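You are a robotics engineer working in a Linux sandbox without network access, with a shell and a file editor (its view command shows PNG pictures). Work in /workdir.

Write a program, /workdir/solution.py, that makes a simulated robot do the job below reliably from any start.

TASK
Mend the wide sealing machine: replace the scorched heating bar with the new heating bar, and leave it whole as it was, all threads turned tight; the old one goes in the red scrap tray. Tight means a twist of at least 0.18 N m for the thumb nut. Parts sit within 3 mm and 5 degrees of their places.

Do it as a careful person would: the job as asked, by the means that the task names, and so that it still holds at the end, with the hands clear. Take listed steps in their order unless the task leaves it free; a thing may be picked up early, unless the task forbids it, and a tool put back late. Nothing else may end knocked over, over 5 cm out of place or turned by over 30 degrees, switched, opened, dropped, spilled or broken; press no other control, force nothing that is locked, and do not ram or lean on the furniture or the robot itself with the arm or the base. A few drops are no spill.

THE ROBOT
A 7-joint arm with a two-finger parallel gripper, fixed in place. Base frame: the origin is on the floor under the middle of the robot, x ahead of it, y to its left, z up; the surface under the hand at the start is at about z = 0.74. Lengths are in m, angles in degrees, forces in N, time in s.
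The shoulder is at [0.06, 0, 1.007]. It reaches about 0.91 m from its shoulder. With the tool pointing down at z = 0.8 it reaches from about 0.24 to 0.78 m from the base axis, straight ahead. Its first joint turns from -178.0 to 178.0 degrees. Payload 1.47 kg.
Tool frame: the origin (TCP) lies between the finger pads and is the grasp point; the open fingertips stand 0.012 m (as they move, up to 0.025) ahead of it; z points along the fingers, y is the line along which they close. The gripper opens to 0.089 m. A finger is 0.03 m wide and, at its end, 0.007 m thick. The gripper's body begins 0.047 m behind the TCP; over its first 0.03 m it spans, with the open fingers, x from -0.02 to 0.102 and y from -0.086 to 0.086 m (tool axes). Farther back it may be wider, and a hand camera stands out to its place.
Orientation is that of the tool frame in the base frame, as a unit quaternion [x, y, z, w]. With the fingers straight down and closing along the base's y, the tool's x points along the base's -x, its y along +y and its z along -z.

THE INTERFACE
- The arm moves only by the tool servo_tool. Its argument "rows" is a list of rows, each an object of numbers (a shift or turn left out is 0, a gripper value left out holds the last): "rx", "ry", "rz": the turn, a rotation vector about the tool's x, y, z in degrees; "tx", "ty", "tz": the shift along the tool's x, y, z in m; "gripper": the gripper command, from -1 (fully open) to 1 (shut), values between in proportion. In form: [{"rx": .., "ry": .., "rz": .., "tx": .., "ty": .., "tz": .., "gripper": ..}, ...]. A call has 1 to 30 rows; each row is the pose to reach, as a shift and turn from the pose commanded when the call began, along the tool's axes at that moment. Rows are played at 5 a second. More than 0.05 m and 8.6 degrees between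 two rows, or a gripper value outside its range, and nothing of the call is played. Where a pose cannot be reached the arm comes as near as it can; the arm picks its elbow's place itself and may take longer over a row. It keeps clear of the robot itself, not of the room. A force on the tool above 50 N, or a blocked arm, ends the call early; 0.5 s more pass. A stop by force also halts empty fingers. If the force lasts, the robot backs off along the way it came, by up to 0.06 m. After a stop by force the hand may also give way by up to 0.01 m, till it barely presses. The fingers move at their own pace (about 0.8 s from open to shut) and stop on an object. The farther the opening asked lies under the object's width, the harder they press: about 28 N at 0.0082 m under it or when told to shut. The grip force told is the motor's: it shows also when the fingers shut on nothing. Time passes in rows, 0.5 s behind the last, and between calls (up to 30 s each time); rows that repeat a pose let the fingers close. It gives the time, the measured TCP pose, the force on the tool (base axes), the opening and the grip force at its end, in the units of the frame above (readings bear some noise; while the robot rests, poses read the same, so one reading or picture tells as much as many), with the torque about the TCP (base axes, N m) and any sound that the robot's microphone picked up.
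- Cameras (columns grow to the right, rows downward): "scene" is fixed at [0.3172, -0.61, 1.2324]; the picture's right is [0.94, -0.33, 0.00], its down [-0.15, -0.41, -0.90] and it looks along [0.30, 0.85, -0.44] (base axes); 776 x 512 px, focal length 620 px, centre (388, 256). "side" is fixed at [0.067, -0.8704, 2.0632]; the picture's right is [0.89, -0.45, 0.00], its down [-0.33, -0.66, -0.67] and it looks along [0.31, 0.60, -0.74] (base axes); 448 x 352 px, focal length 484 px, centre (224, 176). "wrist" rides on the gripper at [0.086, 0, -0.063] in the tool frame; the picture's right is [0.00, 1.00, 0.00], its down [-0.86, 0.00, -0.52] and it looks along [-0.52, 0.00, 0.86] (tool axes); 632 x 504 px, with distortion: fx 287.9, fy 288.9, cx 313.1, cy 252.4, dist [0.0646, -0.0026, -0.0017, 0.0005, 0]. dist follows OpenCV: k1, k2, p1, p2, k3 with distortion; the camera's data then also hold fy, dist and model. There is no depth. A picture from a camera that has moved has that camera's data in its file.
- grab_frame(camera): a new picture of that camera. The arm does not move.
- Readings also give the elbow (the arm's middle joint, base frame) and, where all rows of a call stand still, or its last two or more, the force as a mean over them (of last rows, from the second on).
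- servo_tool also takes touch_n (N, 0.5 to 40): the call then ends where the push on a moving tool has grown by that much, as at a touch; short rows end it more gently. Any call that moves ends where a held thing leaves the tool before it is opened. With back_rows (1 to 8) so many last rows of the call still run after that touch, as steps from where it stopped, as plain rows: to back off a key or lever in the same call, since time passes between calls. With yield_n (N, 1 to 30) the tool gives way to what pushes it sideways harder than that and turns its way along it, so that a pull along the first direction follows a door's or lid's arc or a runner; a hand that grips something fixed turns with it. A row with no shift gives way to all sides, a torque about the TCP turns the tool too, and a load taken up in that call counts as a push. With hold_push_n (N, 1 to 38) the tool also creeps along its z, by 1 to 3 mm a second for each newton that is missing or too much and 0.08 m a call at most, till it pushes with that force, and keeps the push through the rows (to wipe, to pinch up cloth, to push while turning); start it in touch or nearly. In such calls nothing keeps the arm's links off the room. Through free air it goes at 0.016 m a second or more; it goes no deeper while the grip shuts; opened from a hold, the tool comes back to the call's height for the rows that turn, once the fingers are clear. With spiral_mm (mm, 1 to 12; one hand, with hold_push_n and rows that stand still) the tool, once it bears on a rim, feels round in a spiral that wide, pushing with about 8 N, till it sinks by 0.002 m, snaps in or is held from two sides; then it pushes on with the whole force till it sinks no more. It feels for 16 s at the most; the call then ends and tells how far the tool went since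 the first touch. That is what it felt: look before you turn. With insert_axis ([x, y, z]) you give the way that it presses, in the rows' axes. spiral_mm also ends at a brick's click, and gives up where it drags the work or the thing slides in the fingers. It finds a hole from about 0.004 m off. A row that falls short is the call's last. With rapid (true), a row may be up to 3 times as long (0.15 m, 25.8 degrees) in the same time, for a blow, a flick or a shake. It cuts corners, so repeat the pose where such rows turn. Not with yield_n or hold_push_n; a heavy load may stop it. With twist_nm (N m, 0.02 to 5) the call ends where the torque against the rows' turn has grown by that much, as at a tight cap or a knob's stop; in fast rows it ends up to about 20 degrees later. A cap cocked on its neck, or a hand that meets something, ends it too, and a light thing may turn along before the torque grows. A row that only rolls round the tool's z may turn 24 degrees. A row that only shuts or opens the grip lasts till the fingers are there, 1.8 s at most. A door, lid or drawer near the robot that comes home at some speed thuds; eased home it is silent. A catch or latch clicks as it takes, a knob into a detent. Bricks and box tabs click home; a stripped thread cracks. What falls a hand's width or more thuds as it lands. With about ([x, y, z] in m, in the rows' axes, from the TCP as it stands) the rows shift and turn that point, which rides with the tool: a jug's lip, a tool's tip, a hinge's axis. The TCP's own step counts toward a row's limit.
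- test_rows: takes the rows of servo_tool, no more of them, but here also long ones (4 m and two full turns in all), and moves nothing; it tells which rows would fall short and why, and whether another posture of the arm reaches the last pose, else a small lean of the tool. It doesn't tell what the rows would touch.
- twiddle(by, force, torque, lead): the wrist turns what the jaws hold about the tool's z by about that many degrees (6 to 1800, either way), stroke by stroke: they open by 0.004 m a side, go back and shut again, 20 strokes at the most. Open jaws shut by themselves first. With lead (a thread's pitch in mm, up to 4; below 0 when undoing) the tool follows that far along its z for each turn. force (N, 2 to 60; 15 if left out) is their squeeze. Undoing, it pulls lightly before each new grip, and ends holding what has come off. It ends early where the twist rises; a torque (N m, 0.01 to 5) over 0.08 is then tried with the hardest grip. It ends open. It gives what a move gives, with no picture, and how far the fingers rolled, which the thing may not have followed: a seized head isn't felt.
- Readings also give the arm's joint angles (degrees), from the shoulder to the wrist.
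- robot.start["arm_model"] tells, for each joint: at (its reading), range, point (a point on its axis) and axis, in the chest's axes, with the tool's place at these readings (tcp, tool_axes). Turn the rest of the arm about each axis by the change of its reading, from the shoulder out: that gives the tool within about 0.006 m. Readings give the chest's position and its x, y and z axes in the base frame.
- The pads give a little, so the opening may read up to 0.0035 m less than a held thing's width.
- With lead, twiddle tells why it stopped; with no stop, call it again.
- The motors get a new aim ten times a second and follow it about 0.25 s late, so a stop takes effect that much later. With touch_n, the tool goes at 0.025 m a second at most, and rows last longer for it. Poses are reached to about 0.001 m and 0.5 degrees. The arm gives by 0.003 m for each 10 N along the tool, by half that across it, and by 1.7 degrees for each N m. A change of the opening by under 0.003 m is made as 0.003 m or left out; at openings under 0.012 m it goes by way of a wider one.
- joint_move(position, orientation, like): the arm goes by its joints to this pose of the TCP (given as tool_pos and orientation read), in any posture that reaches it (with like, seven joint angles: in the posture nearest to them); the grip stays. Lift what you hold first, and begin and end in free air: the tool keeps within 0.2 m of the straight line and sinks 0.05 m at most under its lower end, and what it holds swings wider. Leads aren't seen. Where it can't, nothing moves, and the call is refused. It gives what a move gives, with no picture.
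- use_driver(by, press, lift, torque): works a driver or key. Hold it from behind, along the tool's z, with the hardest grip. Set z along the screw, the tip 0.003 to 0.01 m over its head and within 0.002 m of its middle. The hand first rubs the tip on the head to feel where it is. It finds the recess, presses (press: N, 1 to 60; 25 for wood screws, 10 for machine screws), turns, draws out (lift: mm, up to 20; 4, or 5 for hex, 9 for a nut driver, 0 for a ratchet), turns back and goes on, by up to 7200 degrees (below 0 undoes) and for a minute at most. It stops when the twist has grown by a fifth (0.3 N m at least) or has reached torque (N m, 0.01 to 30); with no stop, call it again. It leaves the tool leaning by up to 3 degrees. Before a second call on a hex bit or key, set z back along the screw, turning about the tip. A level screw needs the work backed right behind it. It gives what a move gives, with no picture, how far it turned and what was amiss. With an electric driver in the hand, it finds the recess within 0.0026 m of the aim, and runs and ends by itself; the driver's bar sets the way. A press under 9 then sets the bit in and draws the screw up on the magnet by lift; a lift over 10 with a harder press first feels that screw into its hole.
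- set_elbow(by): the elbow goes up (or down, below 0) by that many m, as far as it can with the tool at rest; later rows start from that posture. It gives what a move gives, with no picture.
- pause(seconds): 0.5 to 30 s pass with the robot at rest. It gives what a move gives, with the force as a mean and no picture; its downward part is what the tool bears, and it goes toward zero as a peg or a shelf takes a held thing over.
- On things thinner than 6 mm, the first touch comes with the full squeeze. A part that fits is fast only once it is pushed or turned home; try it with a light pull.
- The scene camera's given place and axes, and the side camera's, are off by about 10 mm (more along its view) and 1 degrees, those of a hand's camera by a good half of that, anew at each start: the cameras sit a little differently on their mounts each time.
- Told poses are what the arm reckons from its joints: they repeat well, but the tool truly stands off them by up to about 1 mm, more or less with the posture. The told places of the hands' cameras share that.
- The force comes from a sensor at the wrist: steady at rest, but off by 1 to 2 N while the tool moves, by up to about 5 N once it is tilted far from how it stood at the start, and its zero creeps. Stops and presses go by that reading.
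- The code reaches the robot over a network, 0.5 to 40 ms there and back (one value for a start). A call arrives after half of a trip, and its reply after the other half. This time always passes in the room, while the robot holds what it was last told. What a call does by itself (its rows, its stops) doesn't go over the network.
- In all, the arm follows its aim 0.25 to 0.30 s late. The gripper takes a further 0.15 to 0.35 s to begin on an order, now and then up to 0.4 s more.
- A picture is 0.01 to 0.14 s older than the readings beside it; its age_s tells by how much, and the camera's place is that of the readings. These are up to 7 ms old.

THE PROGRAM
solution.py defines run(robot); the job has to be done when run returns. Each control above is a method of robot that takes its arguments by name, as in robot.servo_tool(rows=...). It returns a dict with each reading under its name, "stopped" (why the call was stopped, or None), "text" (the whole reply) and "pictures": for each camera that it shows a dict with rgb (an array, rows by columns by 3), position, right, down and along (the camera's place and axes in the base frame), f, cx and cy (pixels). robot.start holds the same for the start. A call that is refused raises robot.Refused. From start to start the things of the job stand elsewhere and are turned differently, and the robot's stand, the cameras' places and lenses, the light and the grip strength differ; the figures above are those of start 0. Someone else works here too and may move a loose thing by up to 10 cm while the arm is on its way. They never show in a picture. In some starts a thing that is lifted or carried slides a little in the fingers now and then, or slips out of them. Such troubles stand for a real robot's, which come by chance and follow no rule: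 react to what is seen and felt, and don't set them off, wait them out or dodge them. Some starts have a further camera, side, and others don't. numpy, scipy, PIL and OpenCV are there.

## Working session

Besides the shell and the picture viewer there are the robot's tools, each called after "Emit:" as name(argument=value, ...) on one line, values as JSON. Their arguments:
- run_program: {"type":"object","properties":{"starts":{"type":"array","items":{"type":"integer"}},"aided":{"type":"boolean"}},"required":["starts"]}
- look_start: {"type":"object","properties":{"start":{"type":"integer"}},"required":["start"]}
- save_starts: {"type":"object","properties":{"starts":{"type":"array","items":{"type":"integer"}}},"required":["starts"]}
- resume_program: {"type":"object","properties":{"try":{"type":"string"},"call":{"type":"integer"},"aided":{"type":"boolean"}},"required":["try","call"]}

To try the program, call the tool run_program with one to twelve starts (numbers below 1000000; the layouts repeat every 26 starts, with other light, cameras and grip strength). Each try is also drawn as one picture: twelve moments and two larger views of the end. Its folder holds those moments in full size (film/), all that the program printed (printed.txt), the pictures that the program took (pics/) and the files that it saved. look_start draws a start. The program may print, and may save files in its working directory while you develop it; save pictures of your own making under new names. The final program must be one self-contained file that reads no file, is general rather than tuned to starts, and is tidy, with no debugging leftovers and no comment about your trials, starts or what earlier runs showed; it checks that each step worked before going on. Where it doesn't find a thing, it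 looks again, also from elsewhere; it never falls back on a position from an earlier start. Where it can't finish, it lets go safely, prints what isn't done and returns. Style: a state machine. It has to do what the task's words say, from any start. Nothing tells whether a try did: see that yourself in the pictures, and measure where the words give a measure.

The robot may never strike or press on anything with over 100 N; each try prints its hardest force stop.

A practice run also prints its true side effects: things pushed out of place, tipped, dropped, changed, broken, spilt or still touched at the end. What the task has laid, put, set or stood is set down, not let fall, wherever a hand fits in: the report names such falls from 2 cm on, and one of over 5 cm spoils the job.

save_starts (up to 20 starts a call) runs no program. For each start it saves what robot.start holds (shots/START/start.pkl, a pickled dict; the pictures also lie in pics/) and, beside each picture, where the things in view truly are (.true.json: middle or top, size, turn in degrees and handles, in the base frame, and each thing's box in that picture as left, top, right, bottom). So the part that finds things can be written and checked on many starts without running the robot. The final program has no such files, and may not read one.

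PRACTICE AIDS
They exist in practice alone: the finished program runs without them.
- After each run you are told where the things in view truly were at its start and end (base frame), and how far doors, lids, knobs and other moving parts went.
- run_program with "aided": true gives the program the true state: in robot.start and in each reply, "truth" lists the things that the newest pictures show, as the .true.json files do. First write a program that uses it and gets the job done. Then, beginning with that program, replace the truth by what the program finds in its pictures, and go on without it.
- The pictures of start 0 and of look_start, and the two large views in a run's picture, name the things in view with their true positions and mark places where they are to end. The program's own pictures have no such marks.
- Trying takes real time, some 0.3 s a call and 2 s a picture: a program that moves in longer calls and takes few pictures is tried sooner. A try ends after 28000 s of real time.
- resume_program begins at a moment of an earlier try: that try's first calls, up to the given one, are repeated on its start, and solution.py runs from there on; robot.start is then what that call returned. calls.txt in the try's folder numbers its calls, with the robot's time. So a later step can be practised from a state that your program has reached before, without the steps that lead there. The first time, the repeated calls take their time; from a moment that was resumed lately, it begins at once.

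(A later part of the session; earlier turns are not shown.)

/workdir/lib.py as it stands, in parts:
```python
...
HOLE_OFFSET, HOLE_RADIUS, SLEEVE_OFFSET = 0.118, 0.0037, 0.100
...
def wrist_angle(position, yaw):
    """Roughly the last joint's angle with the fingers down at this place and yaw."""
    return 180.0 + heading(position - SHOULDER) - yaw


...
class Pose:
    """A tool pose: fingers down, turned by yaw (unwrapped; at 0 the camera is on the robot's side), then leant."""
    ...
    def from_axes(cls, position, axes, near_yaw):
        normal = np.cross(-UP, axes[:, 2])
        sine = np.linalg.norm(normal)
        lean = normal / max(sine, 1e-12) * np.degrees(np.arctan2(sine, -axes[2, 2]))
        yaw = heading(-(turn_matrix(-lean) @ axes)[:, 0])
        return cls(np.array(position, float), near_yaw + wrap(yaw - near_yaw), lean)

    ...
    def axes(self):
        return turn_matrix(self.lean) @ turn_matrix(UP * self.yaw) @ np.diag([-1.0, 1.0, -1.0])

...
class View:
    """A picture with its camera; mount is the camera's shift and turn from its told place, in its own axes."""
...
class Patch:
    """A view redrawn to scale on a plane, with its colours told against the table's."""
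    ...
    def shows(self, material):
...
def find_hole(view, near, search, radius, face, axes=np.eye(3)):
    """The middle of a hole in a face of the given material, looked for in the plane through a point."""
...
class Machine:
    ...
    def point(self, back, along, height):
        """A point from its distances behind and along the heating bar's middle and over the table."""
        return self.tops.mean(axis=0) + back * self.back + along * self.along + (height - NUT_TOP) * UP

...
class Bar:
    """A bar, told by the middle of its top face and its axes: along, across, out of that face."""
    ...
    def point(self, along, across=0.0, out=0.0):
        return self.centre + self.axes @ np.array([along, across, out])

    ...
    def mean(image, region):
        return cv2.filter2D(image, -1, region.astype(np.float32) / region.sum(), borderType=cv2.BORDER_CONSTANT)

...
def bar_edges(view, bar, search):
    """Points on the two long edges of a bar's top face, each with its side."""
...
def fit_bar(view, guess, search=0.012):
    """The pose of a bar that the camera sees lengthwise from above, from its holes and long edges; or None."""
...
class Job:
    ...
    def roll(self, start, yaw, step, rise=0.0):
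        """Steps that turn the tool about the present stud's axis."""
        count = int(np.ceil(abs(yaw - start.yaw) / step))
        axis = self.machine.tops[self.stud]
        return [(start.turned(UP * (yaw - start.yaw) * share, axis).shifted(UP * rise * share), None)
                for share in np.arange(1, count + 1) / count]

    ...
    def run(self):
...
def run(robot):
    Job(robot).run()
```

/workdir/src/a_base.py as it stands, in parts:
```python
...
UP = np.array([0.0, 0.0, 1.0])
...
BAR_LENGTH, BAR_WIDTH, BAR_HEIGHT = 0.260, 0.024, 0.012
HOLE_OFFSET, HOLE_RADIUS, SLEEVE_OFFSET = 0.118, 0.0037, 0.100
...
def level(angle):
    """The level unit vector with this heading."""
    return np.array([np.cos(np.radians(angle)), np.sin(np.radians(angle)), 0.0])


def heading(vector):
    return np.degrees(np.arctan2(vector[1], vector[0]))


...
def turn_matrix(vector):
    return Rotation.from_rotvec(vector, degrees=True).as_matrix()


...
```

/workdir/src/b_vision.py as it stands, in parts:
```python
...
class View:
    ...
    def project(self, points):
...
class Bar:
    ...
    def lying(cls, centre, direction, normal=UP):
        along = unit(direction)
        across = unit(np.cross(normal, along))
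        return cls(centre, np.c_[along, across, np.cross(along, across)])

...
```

```bash
cd /workdir && cat src/c_job.py; cat src/z_dev.py; cat mk.sh; cat d1.py; cat mont.py
```

```text
# ---------------------------------------------------------------------------------------------- the job

class Job:
    """Each state is a method that does one step, checks it and returns the next state."""

    def __init__(self, robot):
        self.robot = robot
        self.arm = Arm(robot)
        self.mount = np.zeros(6)
        self.table_colour = None
        self.machine = None
        self.tray = None
        self.new_bar = None
        self.grip = None              # the held bar, and the tool's pose when it was seen so
        self.bore = None              # where the held nut's bore shows in the picture
        self.nuts = ["on", "on"]      # on each stud: on (as found), off, started or tight
        self.stud = 0
        self.parked = []
        self.old_bar = "on"           # on, loose or scrapped
        self.seated = False

    # ------------------------------------------------------------------ looking

    def look(self):
        picture = self.robot.grab_frame(camera="wrist")["pictures"]["wrist"]
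        return View(picture, self.mount, self.table_colour)

    @property
    def table(self):
        return self.machine.table if self.machine else TABLE_GUESS

    @property
    def clear_height(self):
        """A height of the TCP at which the fingers pass over the raised press bar."""
        return self.table + PRESS_TOP + FINGERTIP + 0.025

    def look_over(self, spot, yaw=None, height=0.28):
        """A picture from high up, with a spot of the table in the clear part of it."""
        yaw = min((90.0, 270.0), key=lambda y: abs(y - self.arm.aim.yaw)) if yaw is None else yaw
        position = within_reach(np.r_[spot[:2], self.table + height] - 0.03 * level(yaw))
        self.arm.travel(Pose(position, yaw), self.clear_height, opening=FULL_OPENING)
        return self.look()

    def search_spots(self):
        """Spots that cover the table round the machine."""
        return [self.machine.point(back, along, 0) for back, along in
                ((0, -0.28), (0, 0.28), (-0.1, 0), (0.08, 0), (-0.15, -0.3), (-0.15, 0.3), (0.05, -0.45), (0.05, 0.45))]

    # ------------------------------------------------------------------ getting to know the place

    def find_machine(self):
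        for x, y in ((0.55, 0.08), (0.55, -0.15), (0.55, 0.3), (0.4, 0.0), (0.45, -0.4), (0.45, 0.5)):
            for _ in range(2):
                yaw = min((90.0, 270.0), key=lambda v: abs(v - self.arm.aim.yaw))
                yaw = yaw if abs(yaw - self.arm.aim.yaw) > 5 or gap(self.arm.aim.position, (x, y, 0)) > 0.1 else 360.0 - yaw
                view = self.look_over(np.array([x, y]), yaw, height=0.36)
                self.machine = find_machine(view)
                if self.machine:
                    self.table_colour = view.table_colour
                    return self.calibrate
        raise Failed("the sealing machine wasn't found")

    def calibrate(self):
        """Sees both nuts from several sides and leans, which gives their places and the camera's mount."""
        # Each is: along the bar, height over the nuts, yaw, lean about the machine's back and along axes.
        stations = [(-0.035, 0.17, 90, 0, 0), (-0.035, 0.045, 90, 0, 0), (-0.12, 0.15, 90, 20, 0), (0.04, 0.19, 90, -20, 0),
                    (0.0, 0.17, 180, 0, 0), (0.0, 0.19, 180, 0, -15)]
        stations += [(-along, height, 360 - yaw, -roll, pitch) for along, height, yaw, roll, pitch in stations[3::-1]]
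        if self.arm.aim.yaw > 180:
            stations.reverse()
        sightings, errors = [], []
        for along, height, yaw, roll, pitch in stations:
            machine = self.machine
            goal = Pose(machine.point(0.003 * pitch, along, NUT_TOP + height), machine.yaw + yaw, roll * machine.back + pitch * machine.along)
            self.arm.travel(goal, self.clear_height, opening=0.06)
            view = self.look()
            for nut, top in enumerate(machine.tops):
                bore = find_hole(view, top, 0.02, BORE_RADIUS, "nut")
                if bore is not None:
                    sightings.append((view, nut, view.project(bore)))
            if sightings:
                self.mount, tops, errors = adjust(sightings, self.mount, machine.tops)
                self.machine = Machine(tops)
        good = [nut for (_, nut, _), error in zip(sightings, errors) if error < 1.2]
        if min(good.count(0), good.count(1)) < 5:
            self.machine = None
            return self.find_machine
        print(f"machine at {np.round(self.machine.point(0, 0, 0), 4)}, turned {self.machine.yaw:.2f}")
        return self.survey

    def survey(self):
        """Makes sure that the tray and the new bar are there before anything is taken apart."""
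        self.locate_tray()
        self.new_bar = self.locate_bar("gold", self.machine.point(0, -0.28, 0))
        return self.next_step

    def locate_tray(self):
        spots = self.search_spots()
        first = self.tray[0] if self.tray else spots[1]
        for spot in [first] + sorted(spots, key=lambda s: gap(s, first)):
            view = self.look_over(spot)
            tray = find_tray(view, np.r_[spot[:2], self.table + TRAY_RIM], 0.36)
            if tray and gap(tray[0], spot) > 0.08:
                tray = find_tray(self.look_over(tray[0]), tray[0], 0.25)
            if tray:
                self.tray = tray
                return
        raise Failed("the scrap tray wasn't found")

    def locate_bar(self, sleeve, first):
        spots = [first] + sorted(self.search_spots(), key=lambda s: gap(s, first))
        for spot in spots:
            for _ in range(2):
                view = self.look_over(spot)
                bars, hints = find_bars(view, np.r_[spot[:2], self.table + 0.017], 0.33, sleeve)
                if bars:
                    return bars[0]
                if not hints or self.machine.local(hints[0])[0] > 0.2:
                    break
                spot = hints[0]
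        raise Failed("a heating bar wasn't found")

    def next_step(self):
        """Picks the next step from what is done so far."""
        if "on" in self.nuts:
            self.stud = self.nuts.index("on")
            return self.undo_nut
        if self.old_bar != "scrapped":
            return self.take_old_bar
        if not self.seated:
            return self.take_new_bar
        for wanted, state in (("started", self.tighten_nut), ("off", self.take_nut)):
            if wanted in self.nuts:
                self.stud = self.nuts.index(wanted)
                return state
        return self.inspect

    # ------------------------------------------------------------------ the nuts

    def stroke(self):
        """The yaws between which the hand may turn over the present stud, its camera off the press bar."""
        straight = wrist_angle(self.machine.tops[self.stud], 0.0)
        if self.stud == 0:
            return max(self.machine.yaw + 10, straight - WRIST_LIMIT + 10), self.machine.yaw + 140
        return self.machine.yaw + 220, min(self.machine.yaw + 350, straight + WRIST_LIMIT - 10)

    def roll(self, start, yaw, step, rise=0.0):
        """Steps that turn the tool about the present stud's axis."""
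        count = int(np.ceil(abs(yaw - start.yaw) / step))
        axis = self.machine.tops[self.stud]
        return [(start.turned(UP * (yaw - start.yaw) * share, axis).shifted(UP * rise * share), None)
                for share in np.arange(1, count + 1) / count]

    def new_hold(self, z, yaw):
        """Steps that let go of the nut on the stud, turn back and take hold of it anew."""
        start = self.arm.aim.at_height(z)
        centred = Pose(np.r_[self.machine.tops[self.stud, :2], z], start.yaw)
        back = self.roll(centred, yaw, 23.0) if abs(yaw - start.yaw) > 0.5 else [(centred, None)]
        return [(start, None), (start, NUT_OPENING), (centred, None)] + back + [back[-1], (back[-1][0], 0.0)]

    def holds_nut(self):
        return abs(self.arm.opening - 2 * NUT_RADIUS) < 0.004

    def comes_off(self):
        """A light pull on the held nut; tells whether it followed. The pull is left on."""
        z = self.arm.pose.position[2]
        pulled = self.arm.aim.at_height(z + 0.003)
        self.arm.play([(pulled, None)] * 2)
        return self.arm.pose.position[2] - z > 0.0013

    def undo_nut(self):
        arm = self.arm
        first, last = self.stroke()
        top = self.machine.stud(self.stud, NUT_TOP)
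        self.parking = self.free_spot()
        arm.travel(Pose(top + UP * 0.045, first), self.clear_height, opening=NUT_OPENING)
        bore = find_hole(self.look(), top, 0.01, BORE_RADIUS, "nut")
        if bore is None:
            raise Failed("no thumb nut shows on its stud")
        z = top[2] + NUT_GRIP
        if not arm.feel_to(arm.aim.at_height(z), 6):
            raise Failed("the fingers don't get round the thumb nut")
        rise = PITCH * (last - first) / 360
        for count in range(40):
            steps = self.new_hold(z + count * rise, first)
            arm.play(steps + self.roll(steps[-1][0], last, 23.0, rise))
            if not self.holds_nut():
                raise Failed("the fingers lost the thumb nut")
            if self.comes_off():
                self.nuts[self.stud] = "off"
                arm.holding = True
                return self.park_nut
        raise Failed("the thumb nut doesn't come off")

    def free_spot(self):
        """A bare spot of the table in front of the machine, near the present stud."""
        wanted = self.machine.point(-0.11, 0.07 * (2 * self.stud - 1), 0)
        patch = Patch(self.look_over(wanted, 90.0 + 180.0 * self.stud, 0.25), wanted, 0.2, 0.003)
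        room = cv2.distanceTransform(np.pad(patch.shows("table").astype(np.uint8), 1), cv2.DIST_L2, 3)[1:-1, 1:-1] * patch.grain
        score = np.minimum(room, 0.06) - 0.2 * np.linalg.norm(patch.points - wanted, axis=-1)
        score[(patch.points - wanted) @ self.machine.back > 0.005] = -1
        place = np.unravel_index(score.argmax(), score.shape)
        if room[place] < 0.035:
            raise Failed("there is no room to set a nut down")
        return patch.points[place]

    def park_nut(self):
        arm = self.arm
        over = self.table + STUD_TIP + 0.006 + NUT_HEIGHT + NUT_GRIP
        if not arm.feel_to(arm.aim.at_height(over), 8):
            raise Failed("the thumb nut sticks on its stud")
        rest = Pose(self.parking + UP * (NUT_HEIGHT + NUT_GRIP), self.machine.yaw + 90 + 180 * self.stud)
        arm.travel(rest.shifted(UP * 0.012), over, step=0.025)
        arm.feel_to(rest.shifted(-UP * 0.003), 3.5)
        arm.release(NUT_OPENING + 0.005)
        arm.go(rest.shifted(UP * 0.06))
        bore = find_hole(self.look(), self.parking + UP * NUT_HEIGHT, 0.02, BORE_RADIUS, "nut")
        self.parked.append(self.parking if bore is None else bore)
        return self.next_step

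    def take_nut(self):
        arm = self.arm
        spot = min(self.parked, key=lambda p: gap(p, self.machine.tops[self.stud]))
        top = np.r_[spot[:2], self.table + NUT_HEIGHT]
        yaw = self.machine.yaw + 90 + 180 * self.stud
        arm.travel(Pose(top + UP * 0.12, yaw), self.clear_height, opening=NUT_OPENING + 0.005)
        top = find_hole(self.look(), top, 0.04, BORE_RADIUS, "nut")
        if top is None:
            raise Failed("a thumb nut wasn't found")
        arm.go(Pose(top + UP * 0.04, yaw))
        top = find_hole(self.look(), top, 0.01, BORE_RADIUS, "nut")
        if top is None:
            return self.take_nut
        if not arm.feel_to(Pose(top + UP * NUT_GRIP, yaw), 6):
            return self.take_nut
        arm.shut()
        if not self.holds_nut():
            arm.release(NUT_OPENING + 0.005)
            return self.take_nut
        arm.holding = True
        self.parked = [p for p in self.parked if p is not spot]
        self.nut_in_hand = arm.pose.axes.T @ (top - arm.pose.position)
        view = self.look()
        bore = find_hole(view, top, 0.006, BORE_RADIUS, "nut")
        self.bore = None if bore is None else view.project(bore)
        return self.start_nut

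    def start_nut(self):
        arm = self.arm
        last, first = self.stroke()
        tip = self.machine.stud(self.stud, STUD_TIP)
        pose = Pose(tip + UP * NUT_HEIGHT, first)
        pose = pose.shifted(-pose.axes @ self.nut_in_hand)
        arm.travel(pose.shifted(UP * 0.008), pose.position[2] + 0.008, step=0.025)
        view = self.look()
        bore = find_hole(view, arm.pose.position + arm.pose.axes @ self.nut_in_hand, 0.012, BORE_RADIUS, "nut")
        print("bore", self.bore, None if bore is None else view.project(bore))
        arm.go(pose.shifted(UP * 0.001), step=0.004)
        arm.play([(arm.aim, None)] * 10, hold_push_n=5, spiral_mm=3)
        print("sunk", pose.position - arm.pose.position, arm.reply["stopped"])
        if pose.position[2] - arm.pose.position[2] < 0.003:
            raise Failed("the thumb nut doesn't go on its stud")
        for _ in range(3):
            arm.play(self.roll(arm.aim, last, 12.0), hold_push_n=4)
            z = arm.pose.position[2]
            if not self.comes_off():
                self.nuts[self.stud] = "started"
                self.nut_z = z
                arm.holding = False
                return self.tighten_nut
            arm.play(self.roll(arm.aim, first, 23.0))
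        raise Failed("the thumb nut doesn't catch its thread")

    def tighten_nut(self):
        arm = self.arm
        last, first = self.stroke()
        seat = self.table + NUT_TOP + NUT_GRIP
        drop = PITCH * (first - last) / 360
        z, stops = self.nut_z, 0
        for _ in range(40):
            arm.play(self.new_hold(max(z, seat), first))
            if not self.holds_nut():
                raise Failed("the fingers lost the thumb nut")
            slow = stops > 0
            steps = self.roll(arm.aim, first - 56 if slow else last, 2.0 if slow else 20.0, 0.0 if slow else -drop)
            stopped = arm.play(steps, twist_nm=TIGHT if slow else 0.15)
            turned = first - arm.pose.yaw
            z -= PITCH * turned / 360
            print("tighten", round(turned), slow, arm.torque, stopped)
            stops = stops + 1 if stopped else 0
            if stops >= 3 and turned < 20:
                self.nuts[self.stud] = "tight"
                arm.release(NUT_OPENING + 0.005)
                arm.go(Pose(self.machine.stud(self.stud, NUT_TOP + 0.05), arm.aim.yaw))
                return self.next_step
        raise Failed("the thumb nut doesn't get tight")

    # ------------------------------------------------------------------ the bars

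    @staticmethod
    def bar_pose(bar, offset, yaw):
        """The tool's pose for holding a bar, the camera towards the bar's own direction."""
        return Pose.from_axes(bar.point(offset, 0, BAR_GRIP), bar.axes * [1.0, -1.0, -1.0], yaw)

    def seat(self, side):
        """The bar in its place, pointing to the first (-1) or the second (1) stud."""
        return Bar.lying(self.machine.point(0, 0, SEAT + BAR_HEIGHT), side * self.machine.along)

    def holds_bar(self):
        return abs(self.arm.opening - BAR_WIDTH) < 0.003

    def held_bar(self):
        """The held bar's pose now, from a new picture."""
        bar, pose = self.grip
        bar = fit_bar(self.look(), bar.carried(pose, self.arm.pose))
        if bar is None:
            raise Failed("the bar doesn't show in the fingers")
        self.grip = bar, self.arm.pose
        return bar

    def pose_for(self, target, near_yaw):
        """The tool's pose that puts the held bar at the target."""
        bar, pose = self.grip
        matrix = target.axes @ bar.axes.T
        return Pose.from_axes(target.centre + matrix @ (pose.position - bar.centre), matrix @ pose.axes, near_yaw)

    def carry_bar(self, goal):
        """Takes the held bar to a pose by way of the machine's front, where it has room to turn."""
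        arm, machine = self.arm, self.machine
        z = goal.position[2]
        start, end = machine.local(arm.aim.position), machine.local(goal.position)
        arm.go(Pose(arm.aim.at_height(z).position, arm.aim.yaw), step=0.015)
        for (back, along, _), yaw in ((start, arm.aim.yaw), (end, goal.yaw)):
            arm.go(Pose(machine.point(min(back, -0.1), along, z - self.table), yaw), step=0.025)
        arm.go(goal, step=0.025)

    def take_old_bar(self):
        arm = self.arm
        bar = self.seat(1)
        pose = self.bar_pose(bar, BAR_OFFSET, self.machine.yaw + 270)
        self.locate_tray()
        arm.travel(pose.shifted(UP * 0.025), self.clear_height, opening=BAR_OPENING)
        if not arm.feel_to(pose, 6):
            raise Failed("the fingers don't get round the old bar")
        arm.shut()
        if not self.holds_bar():
            raise Failed("the old bar isn't held")
        self.grip = bar, arm.pose
        arm.holding = True
        self.old_bar = "loose"
        if not arm.feel_to(pose.shifted(UP * (STUD_TIP - SEAT + 0.012)), 10):
            raise Failed("the old bar sticks on the studs")
        return self.scrap_old_bar

    def scrap_old_bar(self):
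        arm = self.arm
        print("old in hand", self.grip[0].carried(self.grip[1], arm.pose).distance(self.held_bar()))
        carry = STUD_TIP + 0.012 + BAR_HEIGHT
        for _ in range(3):
            middle, direction = self.tray
            options = [(yaw, side) for side in (-1, 1) for yaw in wrist_yaws(middle, heading(-side * direction), 8)]
            yaw, side = min(options, key=lambda o: abs(o[0] - self.machine.yaw - 330))
            over = Bar.lying(np.r_[middle[:2], self.table + carry], side * direction)
            if gap(over.centre, self.grip[0].centre) > 0.03:
                self.carry_bar(self.pose_for(over, yaw))
            self.held_bar()
            seen = find_tray(self.look(), middle, 0.3)
            print("tray", self.tray, seen)
            self.tray = seen or self.tray
            if gap(self.tray[0], middle) < 0.012:
                break
        rest = self.pose_for(replace(over, centre=np.r_[middle[:2], self.table + TRAY_FLOOR + BAR_HEIGHT]), yaw)
        arm.go(rest.shifted(UP * (TRAY_RIM + 0.01)), step=0.02)
        arm.feel_to(rest.shifted(-UP * 0.003), 5)
        print("down", arm.pose.position - rest.position, arm.force)
        arm.release(BAR_OPENING + 0.005)
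        arm.go(rest.shifted(UP * 0.1))
        self.old_bar = "scrapped"
        return self.next_step

    def choose_grip(self, view, bar):
        """The ways of holding a bar, as (bar turned to the camera, offset, yaw), the freest first."""
        ways = []
        for lying in (bar, bar.reversed()):
            patch = Patch(view, lying.centre, (0.2, 0.06), 0.001, lying.axes)
            along, across, _ = np.moveaxis((patch.points - lying.centre) @ lying.axes, -1, 0)
            clutter = patch.seen * (1.0 - patch.shows("table"))
            for offset in np.arange(0.03, 0.061, 0.005):
                tcp = lying.point(offset, 0, BAR_GRIP)
                beside = abs(along - offset) < 0.019
                low = tcp[2] - FINGERTIP - self.table < 0.0135
                cost = (6.0 if low else 0.5) * clutter[beside & (abs(across) > 0.015) & (abs(across) < 0.028)].mean()
                cost += 1.5 * clutter[beside & (abs(across) > 0.028) & (abs(across) < 0.05)].mean()
                cost += 10.0 * abs(offset - BAR_OFFSET) + 100.0 * gap(within_reach(tcp + UP * 0.03), tcp)
                camera = self.machine.local(lying.point(offset + 0.086))
                cost += 2.0 * (camera[0] > 0.05 and abs(camera[1]) < 0.15)
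                for yaw in wrist_yaws(tcp, heading(-lying.axes[:, 0])):
                    ways.append((cost + 0.1 * max(abs(wrist_angle(tcp, yaw)) - 160, 0), lying, offset, yaw))
        return [way[1:] for way in sorted(ways, key=lambda way: way[0])]

    def take_bar(self, bar):
        """Takes hold of a loose bar seen at about this pose; tells whether it is held."""
        arm = self.arm
        yaw = wrist_yaws(bar.centre, heading(-bar.axes[:, 0]), 15)
        if not yaw or (wrist_yaws(bar.centre, heading(bar.axes[:, 0]), 15) and bar.axes[:, 0] @ (bar.centre - SHOULDER) > 0):
            bar = bar.reversed()
            yaw = wrist_yaws(bar.centre, heading(-bar.axes[:, 0]), 15)
        above = Pose(within_reach(np.r_[bar.point(0.03)[:2], self.clear_height - 0.03]), yaw[0])
        arm.travel(above, self.clear_height, opening=FULL_OPENING)
        view = self.look()
        bar = fit_bar(view, bar, 0.025)
        if bar is None:
            return False
        for bar, offset, yaw in self.choose_grip(view, bar)[:1]:
            print("grip", offset, yaw)
            pose = self.bar_pose(bar, offset, yaw)
            arm.travel(pose.shifted(UP * 0.075), self.clear_height if abs(yaw - arm.aim.yaw) > 20 else 0, opening=BAR_OPENING)
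            for height in (0.025, 0.0):
                bar = fit_bar(self.look(), bar)
                if bar is None:
                    return False
                pose = self.bar_pose(bar, offset, yaw)
                if not arm.feel_to(pose.shifted(UP * height), 6):
                    print("blocked", arm.pose.position - pose.position)
                    return False
            arm.shut()
            if not self.holds_bar():
                arm.release(BAR_OPENING)
                return False
            self.grip = bar, arm.pose
            arm.holding = True
            return True

    def take_new_bar(self):
        self.new_bar = self.locate_bar("gold", self.new_bar.centre)
        return self.seat_new_bar if self.take_bar(self.new_bar) else self.take_new_bar

    def line_up(self, target, yaw):
        """Brings the held bar to a pose, as nearly as the joints allow."""
        arm = self.arm
        bias, twist = np.zeros(3), 0.0
        for _ in range(6):
            goal = self.pose_for(target, yaw)
            goal = replace(goal, position=goal.position + bias, yaw=goal.yaw + twist)
            arm.play([(replace(goal.shifted(np.array([-0.003, 0.003, 0.004])), yaw=goal.yaw + 1.5), None)] * 2 + [(goal, None)] * 2)
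            bar = self.held_bar()
            misses = [gap(bar.point(s), target.point(s)) for s in (-HOLE_OFFSET, HOLE_OFFSET)]
            print("  line up", np.round((bar.centre - target.centre) * 1000, 2), round(wrap(heading(bar.axes[:, 0]) - heading(target.axes[:, 0])), 2), np.round(np.array(misses) * 1000, 2), round(bar.axes[2, 0] * 57.3, 2))
            if max(misses) < 0.0005:
                return
            reached, wanted = arm.pose, self.pose_for(target, yaw)
            bias += 0.7 * (wanted.position - reached.position)
            twist += 0.7 * (wanted.yaw - reached.yaw)

    def seat_new_bar(self):
        arm = self.arm
        side = 1 if arm.aim.yaw - self.machine.yaw > 180 else -1
        yaw = self.machine.yaw + 180 + 90 * side
        seat = self.seat(side)
        rise = STUD_TIP - SEAT

        def over(height, shift=0.0):
            return replace(seat, centre=seat.centre + UP * height + shift)

        arm.go(arm.aim.shifted(UP * 0.02), step=0.01)
        self.held_bar()
        self.carry_bar(self.pose_for(over(rise + 0.015), yaw))
        self.held_bar()
        for attempt in range(4):
            self.line_up(over(rise + 0.003), yaw)
            start = arm.aim
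            free = arm.force, arm.torque
            for depth in (0.0045, 0.006, 0.0075, 0.009):
                arm.play([(start.shifted(-UP * depth), None)] * 2)
                print("   down", np.round((arm.pose.position - start.position) * 1000, 1), arm.force - free[0], np.round(arm.torque - free[1], 2))
            bar = self.held_bar()
            depths = [seat.centre[2] + rise - bar.point(s)[2] for s in (-HOLE_OFFSET, HOLE_OFFSET)]
            print("depths", np.round(depths, 4))
            if min(depths) > 0.003:
                arm.feel_to(arm.aim.shifted(-UP * (rise - np.mean(depths) + 0.003)), 6)
                bar = self.held_bar()
                print("seated", bar.distance(seat), arm.force)
                arm.release(BAR_OPENING)
                arm.go(arm.aim.shifted(UP * 0.04))
                self.seated = True
                return self.next_step
            arm.go(start.shifted(UP * 0.008), step=0.004)
        raise Failed("the new bar doesn't go on the studs")

    def inspect(self):
        self.look_over(self.machine.point(0, 0, 0))
        return None

    def run(self):
        state = self.find_machine
        for _ in range(60):
            if state is None:
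                return
            print(f"[{self.arm.reply['time_s']:.0f} s] {state.__name__}")
            try:
                state = state()
            except (Failed, Dropped) as trouble:
                print("not done:", repr(trouble))
                return


def run(robot):
    Job(robot).run()


# ---- development wrapper
import pickle as _pk, time as _tm, os as _os, traceback as _tb
class _Spy:
    def __init__(s,robot):
        s.r=robot; s.start=robot.start; s.Refused=robot.Refused; s.n=0; s.log=[]; s.truth=robot.start.get('truth',[]); s.job=None; s.reply=robot.start
    def servo_tool(s,**kw):
        s.n+=1; L=s.reply=s.r.servo_tool(**kw); s.truth=L.get('truth',s.truth)
        known={'stopped','text','time_s','tool_pos','orientation','ft_force','ft_torque','grip_width','finger_force','joint angles','elbow','chest position','chest axes','truth','pictures','mean force',"joints allow a turn about the tool's z of"}
        extra={k:v for k,v in L.items() if k not in known}
        st=L['stopped']
        if extra or (st and not any(w in st for w in ('as much as was asked','amount asked','sank and bears'))): print('   !!',s.n,L['time_s'],L['tool_pos'],L['grip_width'],st,extra)
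        s.log.append(('move',s.n,{k:v for k,v in L.items() if k not in('pictures','text')},{k:v for k,v in kw.items() if k!='rows'}))
        return L
    def grab_frame(s,**kw):
        s.n+=1; L=s.r.grab_frame(**kw); s.truth=L.get('truth',s.truth)
        p=dict(L['pictures'][kw['camera']]); p['png']=cv2.imencode('.png',p.pop('rgb'))[1]
        import sys
        f=sys._getframe(1); names=[]
        while f and len(names)<4: names.append(f.f_code.co_name); f=f.f_back
        s.log.append(('pic',s.n,p,names,L.get('truth'),s.job.mount.copy(),s.job.table_colour,s.job.machine and s.job.machine.tops.copy()))
        return L
    def __getattr__(s,k):
        s.n+=1; return getattr(s.r,k)
def _truth(spy):
    return '; '.join(f"{t['name'][:5]} {t['centre']} {t['yaw']:.0f} t{t['tilt']}" for t in spy.truth if t['name'] in('thumb nut','new heating bar','scorched heating bar','red scrap tray'))
def run(robot):
    t0=_tm.time()
    spy=_Spy(robot); job=Job(spy); spy.job=job
    np.set_printoptions(suppress=True,linewidth=200)
    try:
        _dev(job,spy)
    except Exception:
        print(_tb.format_exc())
    _pk.dump(spy.log,open('log.pkl','wb'))
    print('real',round(_tm.time()-t0),'calls',spy.n)
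def _dev(job,spy): job.run()
#!/bin/bash
cd /workdir; cat src/a_base.py src/b_vision.py src/c_job.py > lib.py; cat lib.py src/z_dev.py "$@" > solution.py; python3 -m py_compile solution.py
def _dev(job,spy):
    job.find_machine(); print(job.machine); job.calibrate(); print('mount',np.round(job.mount*[1e3,1e3,1e3,1,1,1],2)); job.survey(); print(job.tray, job.new_bar.centre); print(_truth(spy))
    for i in range(4):
        st=job.take_new_bar(); print(st.__name__,_truth(spy))
        if st.__name__=='seat_new_bar': break
    arm=job.arm; home=arm.aim
    def rep(tag):
        b=job.held_bar(); p=arm.pose
        print(tag,'in hand',np.round(p.axes.T@(b.centre-p.position)*1000,1),np.round(p.axes.T@b.axes[:,0]*57.3,2)[1:],'at',np.round(b.centre,4),round(heading(b.axes[:,0]),1),_truth(spy)[:60],arm.opening)
    rep('gripped'); arm.go(arm.aim.shifted(UP*0.02),step=0.01); rep('lifted')
    side=1 if arm.aim.yaw>180 else -1; yaw=180+90*side; seat=job.seat(side)
    t=replace(seat,centre=seat.centre+UP*0.05)
    job.carry_bar(job.pose_for(t,yaw)); rep('carried')
    job.line_up(t,yaw); rep('lined')
import cv2,sys,numpy as np
out=sys.argv[1]; cols=int(sys.argv[2]); sc=float(sys.argv[3]); fs=sys.argv[4:]
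ims=[cv2.imread(f) for f in fs]
h,w=ims[0].shape[:2]; w=int(w*sc); h=int(h*sc)
ims=[cv2.resize(i,(w,h),interpolation=cv2.INTER_AREA if sc<1 else cv2.INTER_CUBIC) for i in ims]
for i,f in zip(ims,fs): cv2.putText(i,f.split('/')[-1][:-4],(3,15),0,0.5,(0,0,255),1)
while len(ims)%cols: ims.append(np.zeros_like(ims[0]))
cv2.imwrite(out,np.vstack([np.hstack(ims[i:i+cols]) for i in range(0,len(ims),cols)]))
```

```bash
cd /workdir && cat > lg.py <<'EOF'
import pickle,cv2,numpy as np,glob,importlib
import lib
from lib import *
np.set_printoptions(suppress=True,linewidth=200)
def load(run):
    return pickle.load(open(glob.glob(f'runs/{run}*/log.pkl')[0] if not run.endswith('pkl') and not glob.glob(f'runs/{run}/log.pkl') else (run if run.endswith('pkl') else f'runs/{run}/log.pkl'),'rb'))
def view(e):
    p=dict(e[2]); p['rgb']=cv2.imdecode(p['png'],1)
    return View(p,e[5],e[6])
def pose_before(L,e):
    last=None
    for x in L:
        if x is e: break
        if x[0]=='move': last=x[2]
    pos=np.array(last['tool_pos']); 
    return Pose.from_axes(pos,Rotation.from_quat(last['orientation']).as_matrix(),wrist_angle(pos,last['joint angles'][6]))
def save(v,name):
    cv2.imwrite(name,v.rgb[...,::-1].astype(np.uint8))
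EOF
python3 -c "
from lg import *
for s in (1,7,10,6):
    L=load(f'011_start{s}')
    P=[e for e in L if e[0]=='pic']
    e=P[-1]; print(s,e[1],e[3]); save(view(e),f'v/f{s}.png')
"; python3 mont.py v/m.png 2 1 v/f1.png v/f7.png v/f10.png v/f6.png; tail -n 12 runs/011_start*/printed.txt | cut -c1-260
```

```text
1 58 ['look', 'held_bar', 'line_up', '_dev']
7 50 ['look', 'held_bar', 'rep', '_dev']
10 58 ['look', 'held_bar', 'rep', '_dev']
6 58 ['look', 'held_bar', 'rep', '_dev']
==> runs/011_start1/printed.txt <==
    _dev(job,spy)
    ~~~~^^^^^^^^^
  File "solution.py", line 1124, in _dev
    job.line_up(t,yaw); rep('lined')
    ~~~~~~~~~~~^^^^^^^
  File "solution.py", line 1010, in line_up
    bar = self.held_bar()
  File "solution.py", line 881, in held_bar
    raise Failed("the bar doesn't show in the fingers")
<run_path>.Failed: the bar doesn't show in the fingers

real 129 calls 58

==> runs/011_start10/printed.txt <==
    _dev(job,spy)
    ~~~~^^^^^^^^^
  File "solution.py", line 1123, in _dev
    job.carry_bar(job.pose_for(t,yaw)); rep('carried')
                                        ~~~^^^^^^^^^^^
  File "solution.py", line 1118, in rep
    b=job.held_bar(); p=arm.pose
  File "solution.py", line 881, in held_bar
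    raise Failed("the bar doesn't show in the fingers")
<run_path>.Failed: the bar doesn't show in the fingers

real 133 calls 58

==> runs/011_start6/printed.txt <==
machine at [0.5297 0.0801 0.7393], turned 0.14
mount [-1.37 -3.03 -1.72 -0.07  0.81 -0.17]
(array([0.58902792, 0.35105894, 0.76731021]), array([ 0.9998477 , -0.01745241,  0.        ])) [ 0.60856962 -0.14898189  0.75631024]
new h [0.61, -0.149, 0.75] -133 t2; thumb [0.53, 0.198, 0.817] -90 t0; thumb [0.53, -0.038, 0.817] -90 t0; scorc [0.53, 0.08, 0.801] -90 t0
grip 0.059999999999999984 46.60819175845378
seat_new_bar new h [0.61, -0.149, 0.75] -133 t2; thumb [0.53, 0.198, 0.817] -90 t0; thumb [0.53, -0.038, 0.817] -90 t0; scorc [0.53, 0.08, 0.801] -90 t0
gripped in hand [-60.5   0.4  16.3] [-0.32  0.39] at [ 0.6099 -0.1487  0.7566] -133.4 new h [0.61, -0.149, 0.75] -133 t2; thumb [0.53, 0.198, 0.81 0.0241
lifted in hand [-60.7   0.3  16.1] [-0.3   0.62] at [ 0.6098 -0.1485  0.7771] -133.3 new h [0.61, -0.149, 0.77] -133 t2; thumb [0.53, 0.198, 0.81 0.0241
carried in hand [-60.4   0.6  16. ] [-0.26  0.44] at [0.5298 0.0796 0.8569] -89.7 new h [0.53, 0.08, 0.85] -90 t1; thumb [0.53, 0.198, 0.817]  0.0241
  line up [-0.03 -0.24  0.43] 0.11 [0.36 0.31] 0.08
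lined in hand [-60.4   0.8  16.3] [-0.25  0.41] at [0.5296 0.0798 0.8565] -89.7 new h [0.53, 0.08, 0.849] -90 t2; thumb [0.53, 0.198, 0.817] 0.0241
real 129 calls 58

==> runs/011_start7/printed.txt <==
    _dev(job,spy)
    ~~~~^^^^^^^^^
  File "solution.py", line 1120, in _dev
    rep('gripped'); arm.go(arm.aim.shifted(UP*0.02),step=0.01); rep('lifted')
    ~~~^^^^^^^^^^^
  File "solution.py", line 1118, in rep
    b=job.held_bar(); p=arm.pose
  File "solution.py", line 881, in held_bar
    raise Failed("the bar doesn't show in the fingers")
<run_path>.Failed: the bar doesn't show in the fingers

real 105 calls 50
```

View /workdir/v/m.png

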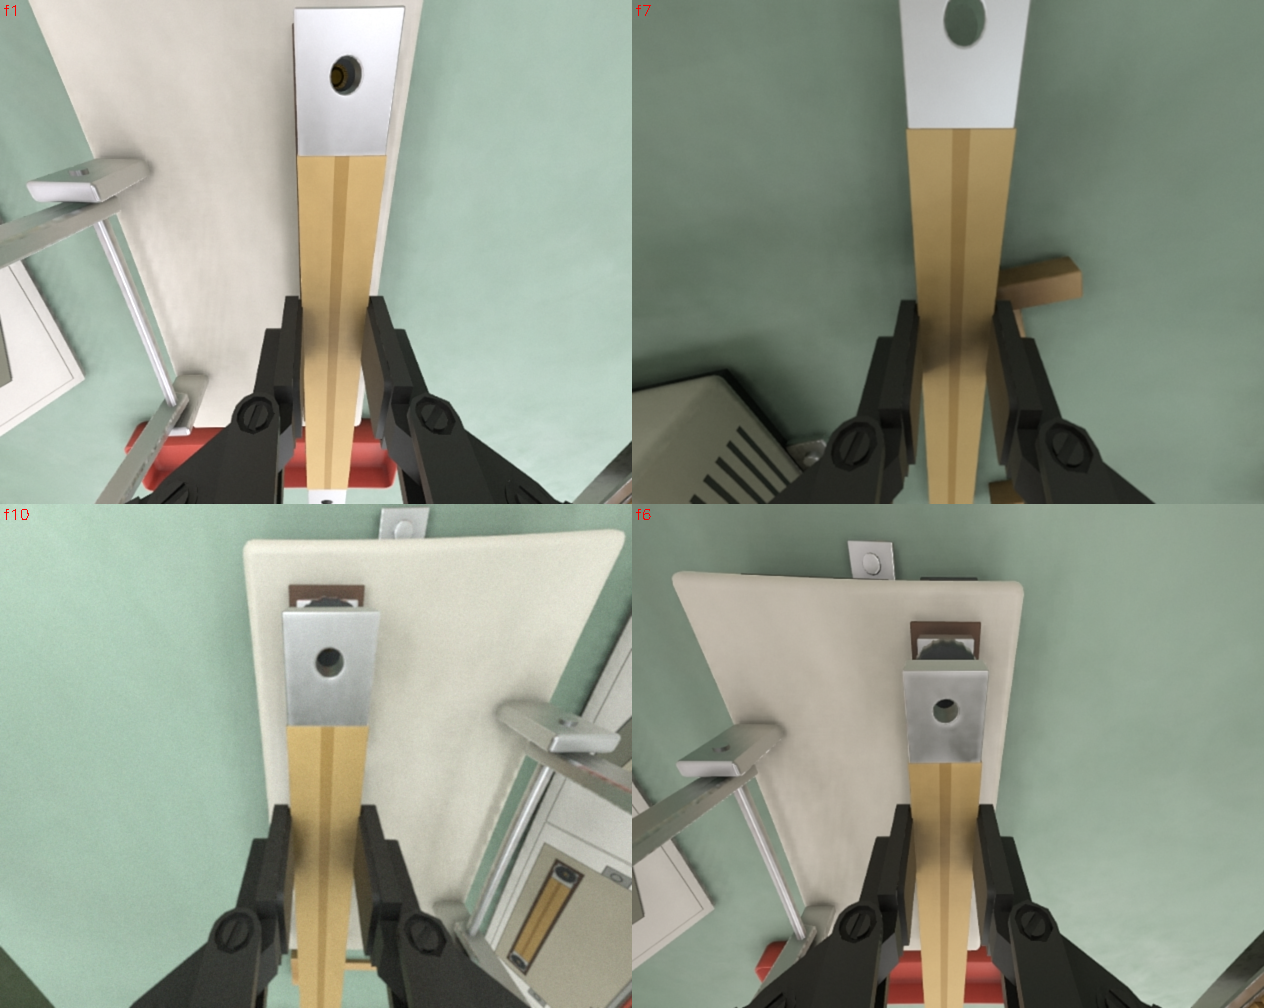

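```bash
cd /workdir && grep -h -E "grip|in hand|line up" runs/011_start{1,7,10}/printed.txt | cut -c1-150; python3 - <<'EOF'
from lg import *
import lib
for s,off in ((1,0.03),(7,0.03),(10,0.05),(6,0.06)):
    L=load(f'011_start{s}')
    e=[e for e in L if e[0]=='pic'][-1]; v=view(e); p=pose_before(L,e)
    print(s,v.focal,v.centre,v.distortion, np.round(p.axes.T@(v.told_position-p.position),4), np.round(p.axes.T@v.told_axes[:,2],3),np.round(e[5]*[1e3,1e3,1e3,1,1,1],1))
    bar=Bar(p.position+p.axes@np.array([-off,0,0.0155]),p.axes*[1,-1,-1])
    for reach, band in ((0.012, 0.005),):
        holes = {s: find_hole(v, bar.point(s), reach, HOLE_RADIUS, "silver", bar.axes) for s in (-HOLE_OFFSET, HOLE_OFFSET)}
        print(holes)
        pts,sd=bar_edges(v,bar,band); print(len(pts))
        P=Patch(v,bar.point(HOLE_OFFSET),0.012,0.0004,bar.axes); d=np.linalg.norm(P.points-bar.point(HOLE_OFFSET),axis=-1); m=(d>0.006)&(d<0.0096)&P.seen
        print('silver',P.shows('silver')[m].mean(),P.light[m].mean(),P.red[m].mean(),P.blue[m].mean())
    print(fit_bar(v,bar))
EOF
```

```text
grip 0.03 151.706457219938
gripped in hand [-30.5   0.2  16.4] [-0.16  0.3 ] at [ 0.5979 -0.2023  0.7656] -28.3 new h [0.598, -0.202, 0.758] -28 t0; thumb [0.53, 0.198, 0.8 0.02
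lifted in hand [-30.5   0.2  16.6] [-0.16  0.17] at [ 0.5978 -0.203   0.7852] -28.3 new h [0.598, -0.202, 0.778] -28 t0; thumb [0.53, 0.198, 0.8 0.023
carried in hand [-30.4  -0.7  16. ] [-0.08  0.53] at [0.5314 0.0792 0.8575] -89.6 new h [0.531, 0.08, 0.85] -90 t1; thumb [0.53, 0.198, 0.817] 0.0239
grip 0.03 165.79344755992122
    rep('gripped'); arm.go(arm.aim.shifted(UP*0.02),step=0.01); rep('lifted')
grip 0.04999999999999999 180.21011821324174
gripped in hand [-50.7   0.7  16.6] [0.24 1.66] at [ 0.6277 -0.3009  0.7527] -0.0 new h [0.628, -0.3, 0.746] -180 t0; thumb [0.53, 0.148, 0.81 0.0241
lifted in hand [-50.3   0.6  16.7] [0.42 1.71] at [ 0.6275 -0.3009  0.7731] 0.0 new h [0.628, -0.3, 0.766] -180 t1; thumb [0.53, 0.148, 0.81 0.0241
1 [287.9 288.9] [313.1 252.4] [ 0.0646 -0.0026 -0.0017  0.0005  0.    ] [ 0.0869 -0.0005 -0.063 ] [-0.518 -0.     0.856] [-7.9 -0.9 -1.  -0.2  0.  -0.1]
{-0.118: None, 0.118: array([ 0.53075841, -0.03862001,  0.85921255])}
96
silver 1.0 0.14677574 0.121284805 0.09345172
None
7 [287.9 288.9] [313.1 252.4] [ 0.0646 -0.0026 -0.0017  0.0005  0.    ] [ 0.0855 -0.0005 -0.0633] [-0.517  0.     0.856] [-3.6 -1.2 11.5 -0.3  0.1 -0.2]
{-0.118: None, 0.118: None}
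82
silver 1.0 0.13217083 0.104389444 0.10527919
None
10 [287.9 288.9] [313.1 252.4] [ 0.0646 -0.0026 -0.0017  0.0005  0.    ] [ 0.0854  0.0003 -0.0629] [-0.517 -0.002  0.856] [-2.7 -1.8  3.2  0.  -0.6 -0.1]
{-0.118: None, 0.118: array([0.52939733, 0.14769615, 0.86043556])}
77
silver 1.0 -0.035340544 0.12291298 0.08212547
None
6 [287.9 288.9] [313.1 252.4] [ 0.0646 -0.0026 -0.0017  0.0005  0.    ] [ 0.0866  0.0005 -0.0625] [-0.518 -0.001  0.856] [-1.4 -3.  -1.7 -0.1  0.8 -0.2]
{-0.118: None, 0.118: array([ 0.53010873, -0.03881776,  0.85829463])}
76
silver 1.0 -0.29652336 0.116111025 0.07067205
Bar(centre=array([0.52958141, 0.0798172 , 0.85651499]), axes=array([[ 0.00440124,  0.99998636, -0.00281116],
       [-0.99998929,  0.00440525,  0.00142187],
       [ 0.00143423,  0.00280488,  0.99999504]]))
```

```bash
cd /workdir && cat > fb.py <<'EOF'
from lg import *
def bar_marks(W=BAR_WIDTH/2,WS=BAR_WIDTH/2,S=SLEEVE_OFFSET,R=HOLE_RADIUS,E=BAR_LENGTH/2,HS=0.0):
    marks=[]
    for side in (-1,1):
        for a in np.arange(-0.126,0.127,0.004):
            if abs(abs(a)-S)<0.001: continue
            sl=abs(a)<S
            marks.append((a,side*(WS if sl else W),HS*sl,0,side,0,0 if sl else 1))
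        for c in (-0.009,-0.007,-0.005,0.005,0.007,0.009):
            marks.append((side*S,c,HS,-side,0,0,2)); marks.append((side*E,c,0,side,0,0,3))
        for t in range(0,360,20):
            d=level(t); marks.append((side*HOLE_OFFSET+R*d[0],R*d[1],0,-d[0],-d[1],0,4))
    m=np.array(marks); return m[:,:3],m[:,3:6],m[:,6].astype(int)
def edges(view,points,ways,band,thr=5,rel=0.3):
    px=view.project(points); tang=view.project(points+1e-3*np.cross(ways[1],ways[0]))-px
    tang/=np.linalg.norm(tang,axis=1,keepdims=True); out=view.project(points+1e-3*ways[0])-px
    n=tang[:,::-1]*[1,-1]; sc=(n*out).sum(1); n*=np.sign(sc)[:,None]; reach=np.maximum(abs(sc)*band/1e-3,2.0)
    t=np.arange(-30,30.01,0.25)
    grid=px[:,None,None]+t[None,:,None,None]*n[:,None,None]+np.arange(-2,3)[None,None,:,None]*tang[:,None,None]
    g=grid.reshape(len(px),-1,2).astype(np.float32)
    prof=cv2.remap(view.rgb,g[...,0],g[...,1],cv2.INTER_LINEAR,borderMode=cv2.BORDER_REPLICATE).reshape(len(px),len(t),5,3).mean(2)
    slope=np.linalg.norm(gaussian_filter1d(prof,3.0,axis=1,order=1),axis=2)*4
    slope[abs(t)[None]>reach[:,None]]=np.nan
    with np.errstate(invalid='ignore'):
        peak=(slope>np.roll(slope,1,1))&(slope>=np.roll(slope,-1,1))&(slope>np.maximum(thr,rel*np.nanmax(slope,1,keepdims=True)))
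    ok=peak.any(1)&((px>3)&(px<np.array(view.rgb.shape[1::-1])-4)).all(1)
    return ok,px+t[peak.argmax(1)][:,None]*n,n
if __name__=='__main__':
  for s in (1,7,10,6):
    L=load(f'011_start{s}')
    P=[e for e in L if e[0]=='pic']
    T=[e for e in P if 'take_bar' in e[3]]; T=T+[P[P.index(T[-1])+1]]
    t=[t for t in T[0][4] if t['name']=='new heating bar'][0]
    bar=Bar.lying(np.array(t['centre'])+UP*0.006,level(t['yaw']))
    V=[view(e) for e in T]
    bar=fit_bar(V[0],bar,0.025); bar=fit_bar(V[1],bar)
    th=np.array([12,12,100,3.7,130,0])*1e-3
    for band in (0.003,0.002,0.001):
        m,w,k=bar_marks(*th); obs=[]
        for v in V:
            obs.append(edges(v,bar.centre+m@bar.axes.T,(w@bar.axes.T,bar.axes[:,2]),band))
        def mv(x): return Bar(bar.centre+x[:3],bar.axes@turn_matrix([0,x[3],x[4]]))
        def mis(x):
            b=mv(x); mm=bar_marks(x[5],x[6],x[7],x[8],x[9],x[10])[0]
            pts=b.centre+mm@b.axes.T
            return np.concatenate([((v.project(pts)-q)*n).sum(1)[ok] for v,(ok,q,n) in zip(V,obs)]+[[x[10]/0.001]])
        f=least_squares(mis,np.r_[np.zeros(5),th],loss='cauchy',f_scale=0.4,x_scale=[1e-3]*3+[.3]*2+[1e-4]*6)
        bar=mv(f.x); th=f.x[5:]
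    print(s,t,'\n  ',np.round(bar.centre,4),round(heading(bar.axes[:,0]),2),'pitch',round(bar.axes[2,0]*57.3,2),np.round(th*1e3,2),np.median(abs(f.fun)),(abs(f.fun)<0.6).mean())
    im=cv2.resize(V[-1].rgb[...,::-1].astype(np.uint8),None,fx=2,fy=2,interpolation=cv2.INTER_CUBIC)
    ok,q,n=obs[-1]; pp=V[-1].project(bar.centre+bar_marks(*th)[0]@bar.axes.T)
    for o,a,b,nn in zip(ok,q,pp,n):
        if o: cv2.circle(im,tuple(int(round(c*2+.5)) for c in a),1,(0,200,0) if abs((a-b)@nn)<0.6 else (0,0,255),-1)
    cv2.imwrite(f'v/f{s}.png',im[:,440:860])
EOF
python3 fb.py; python3 mont.py v/m.png 4 1 v/f1.png v/f7.png v/f10.png v/f6.png
```

```text
1 {'name': 'new heating bar', 'centre': [0.598, -0.202, 0.758], 'size': [0.26, 0.024, 0.012], 'yaw': -29.0, 'tilt': 0, 'foot_top_z': [0.752, 0.764]} 
   [ 0.5978 -0.2025  0.7636] -28.34 pitch -0.12 [ 11.78  12.3  100.01   3.74 129.79   0.17] 0.2481374607920975 0.9353507565337001Traceback (most recent call last):
  File "/workdir/fb.py", line 47, in <module>
    f=least_squares(mis,np.r_[np.zeros(5),th],loss='cauchy',f_scale=0.4,x_scale=[1e-3]*3+[.3]*2+[1e-4]*6)
    return func(*args, **kwargs)
    result = trf(vector_fun.fun, vector_fun.jac, x0, f0, J0, lb, ub, ftol, xtol,
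                 gtol, max_nfev, x_scale, loss_function, tr_solver,
                 tr_options.copy(), verbose, callback=callback_wrapped)
    return trf_no_bounds(
        fun, jac, x0, f0, J0, ftol, xtol, gtol, max_nfev, x_scale,
        loss_function, tr_solver, tr_options, verbose, callback=callback)
    f_new = fun(x_new)
    self._update_fun()
    ~~~~~~~~~~~~~~~~^^
    self.f = self.fun_wrapped(xp_copy(self.x))
             ~~~~~~~~~~~~~~~~^^^^^^^^^^^^^^^^^
    return np.atleast_1d(self.fun(x))
                         ~~~~~~~~^^^
    return self.f(x, *self.args, **self.kwargs)
           ~~~~~~^^^^^^^^^^^^^^^^^^^^^^^^^^^^^^
  File "/workdir/fb.py", line 46, in mis
    return np.concatenate([((v.project(pts)-q)*n).sum(1)[ok] for v,(ok,q,n) in zip(V,obs)]+[[x[10]/0.001]])
                             ~~~~~~~~~~~~~~^~
ValueError: operands could not be broadcast together with shapes (184,2) (188,2) 
```

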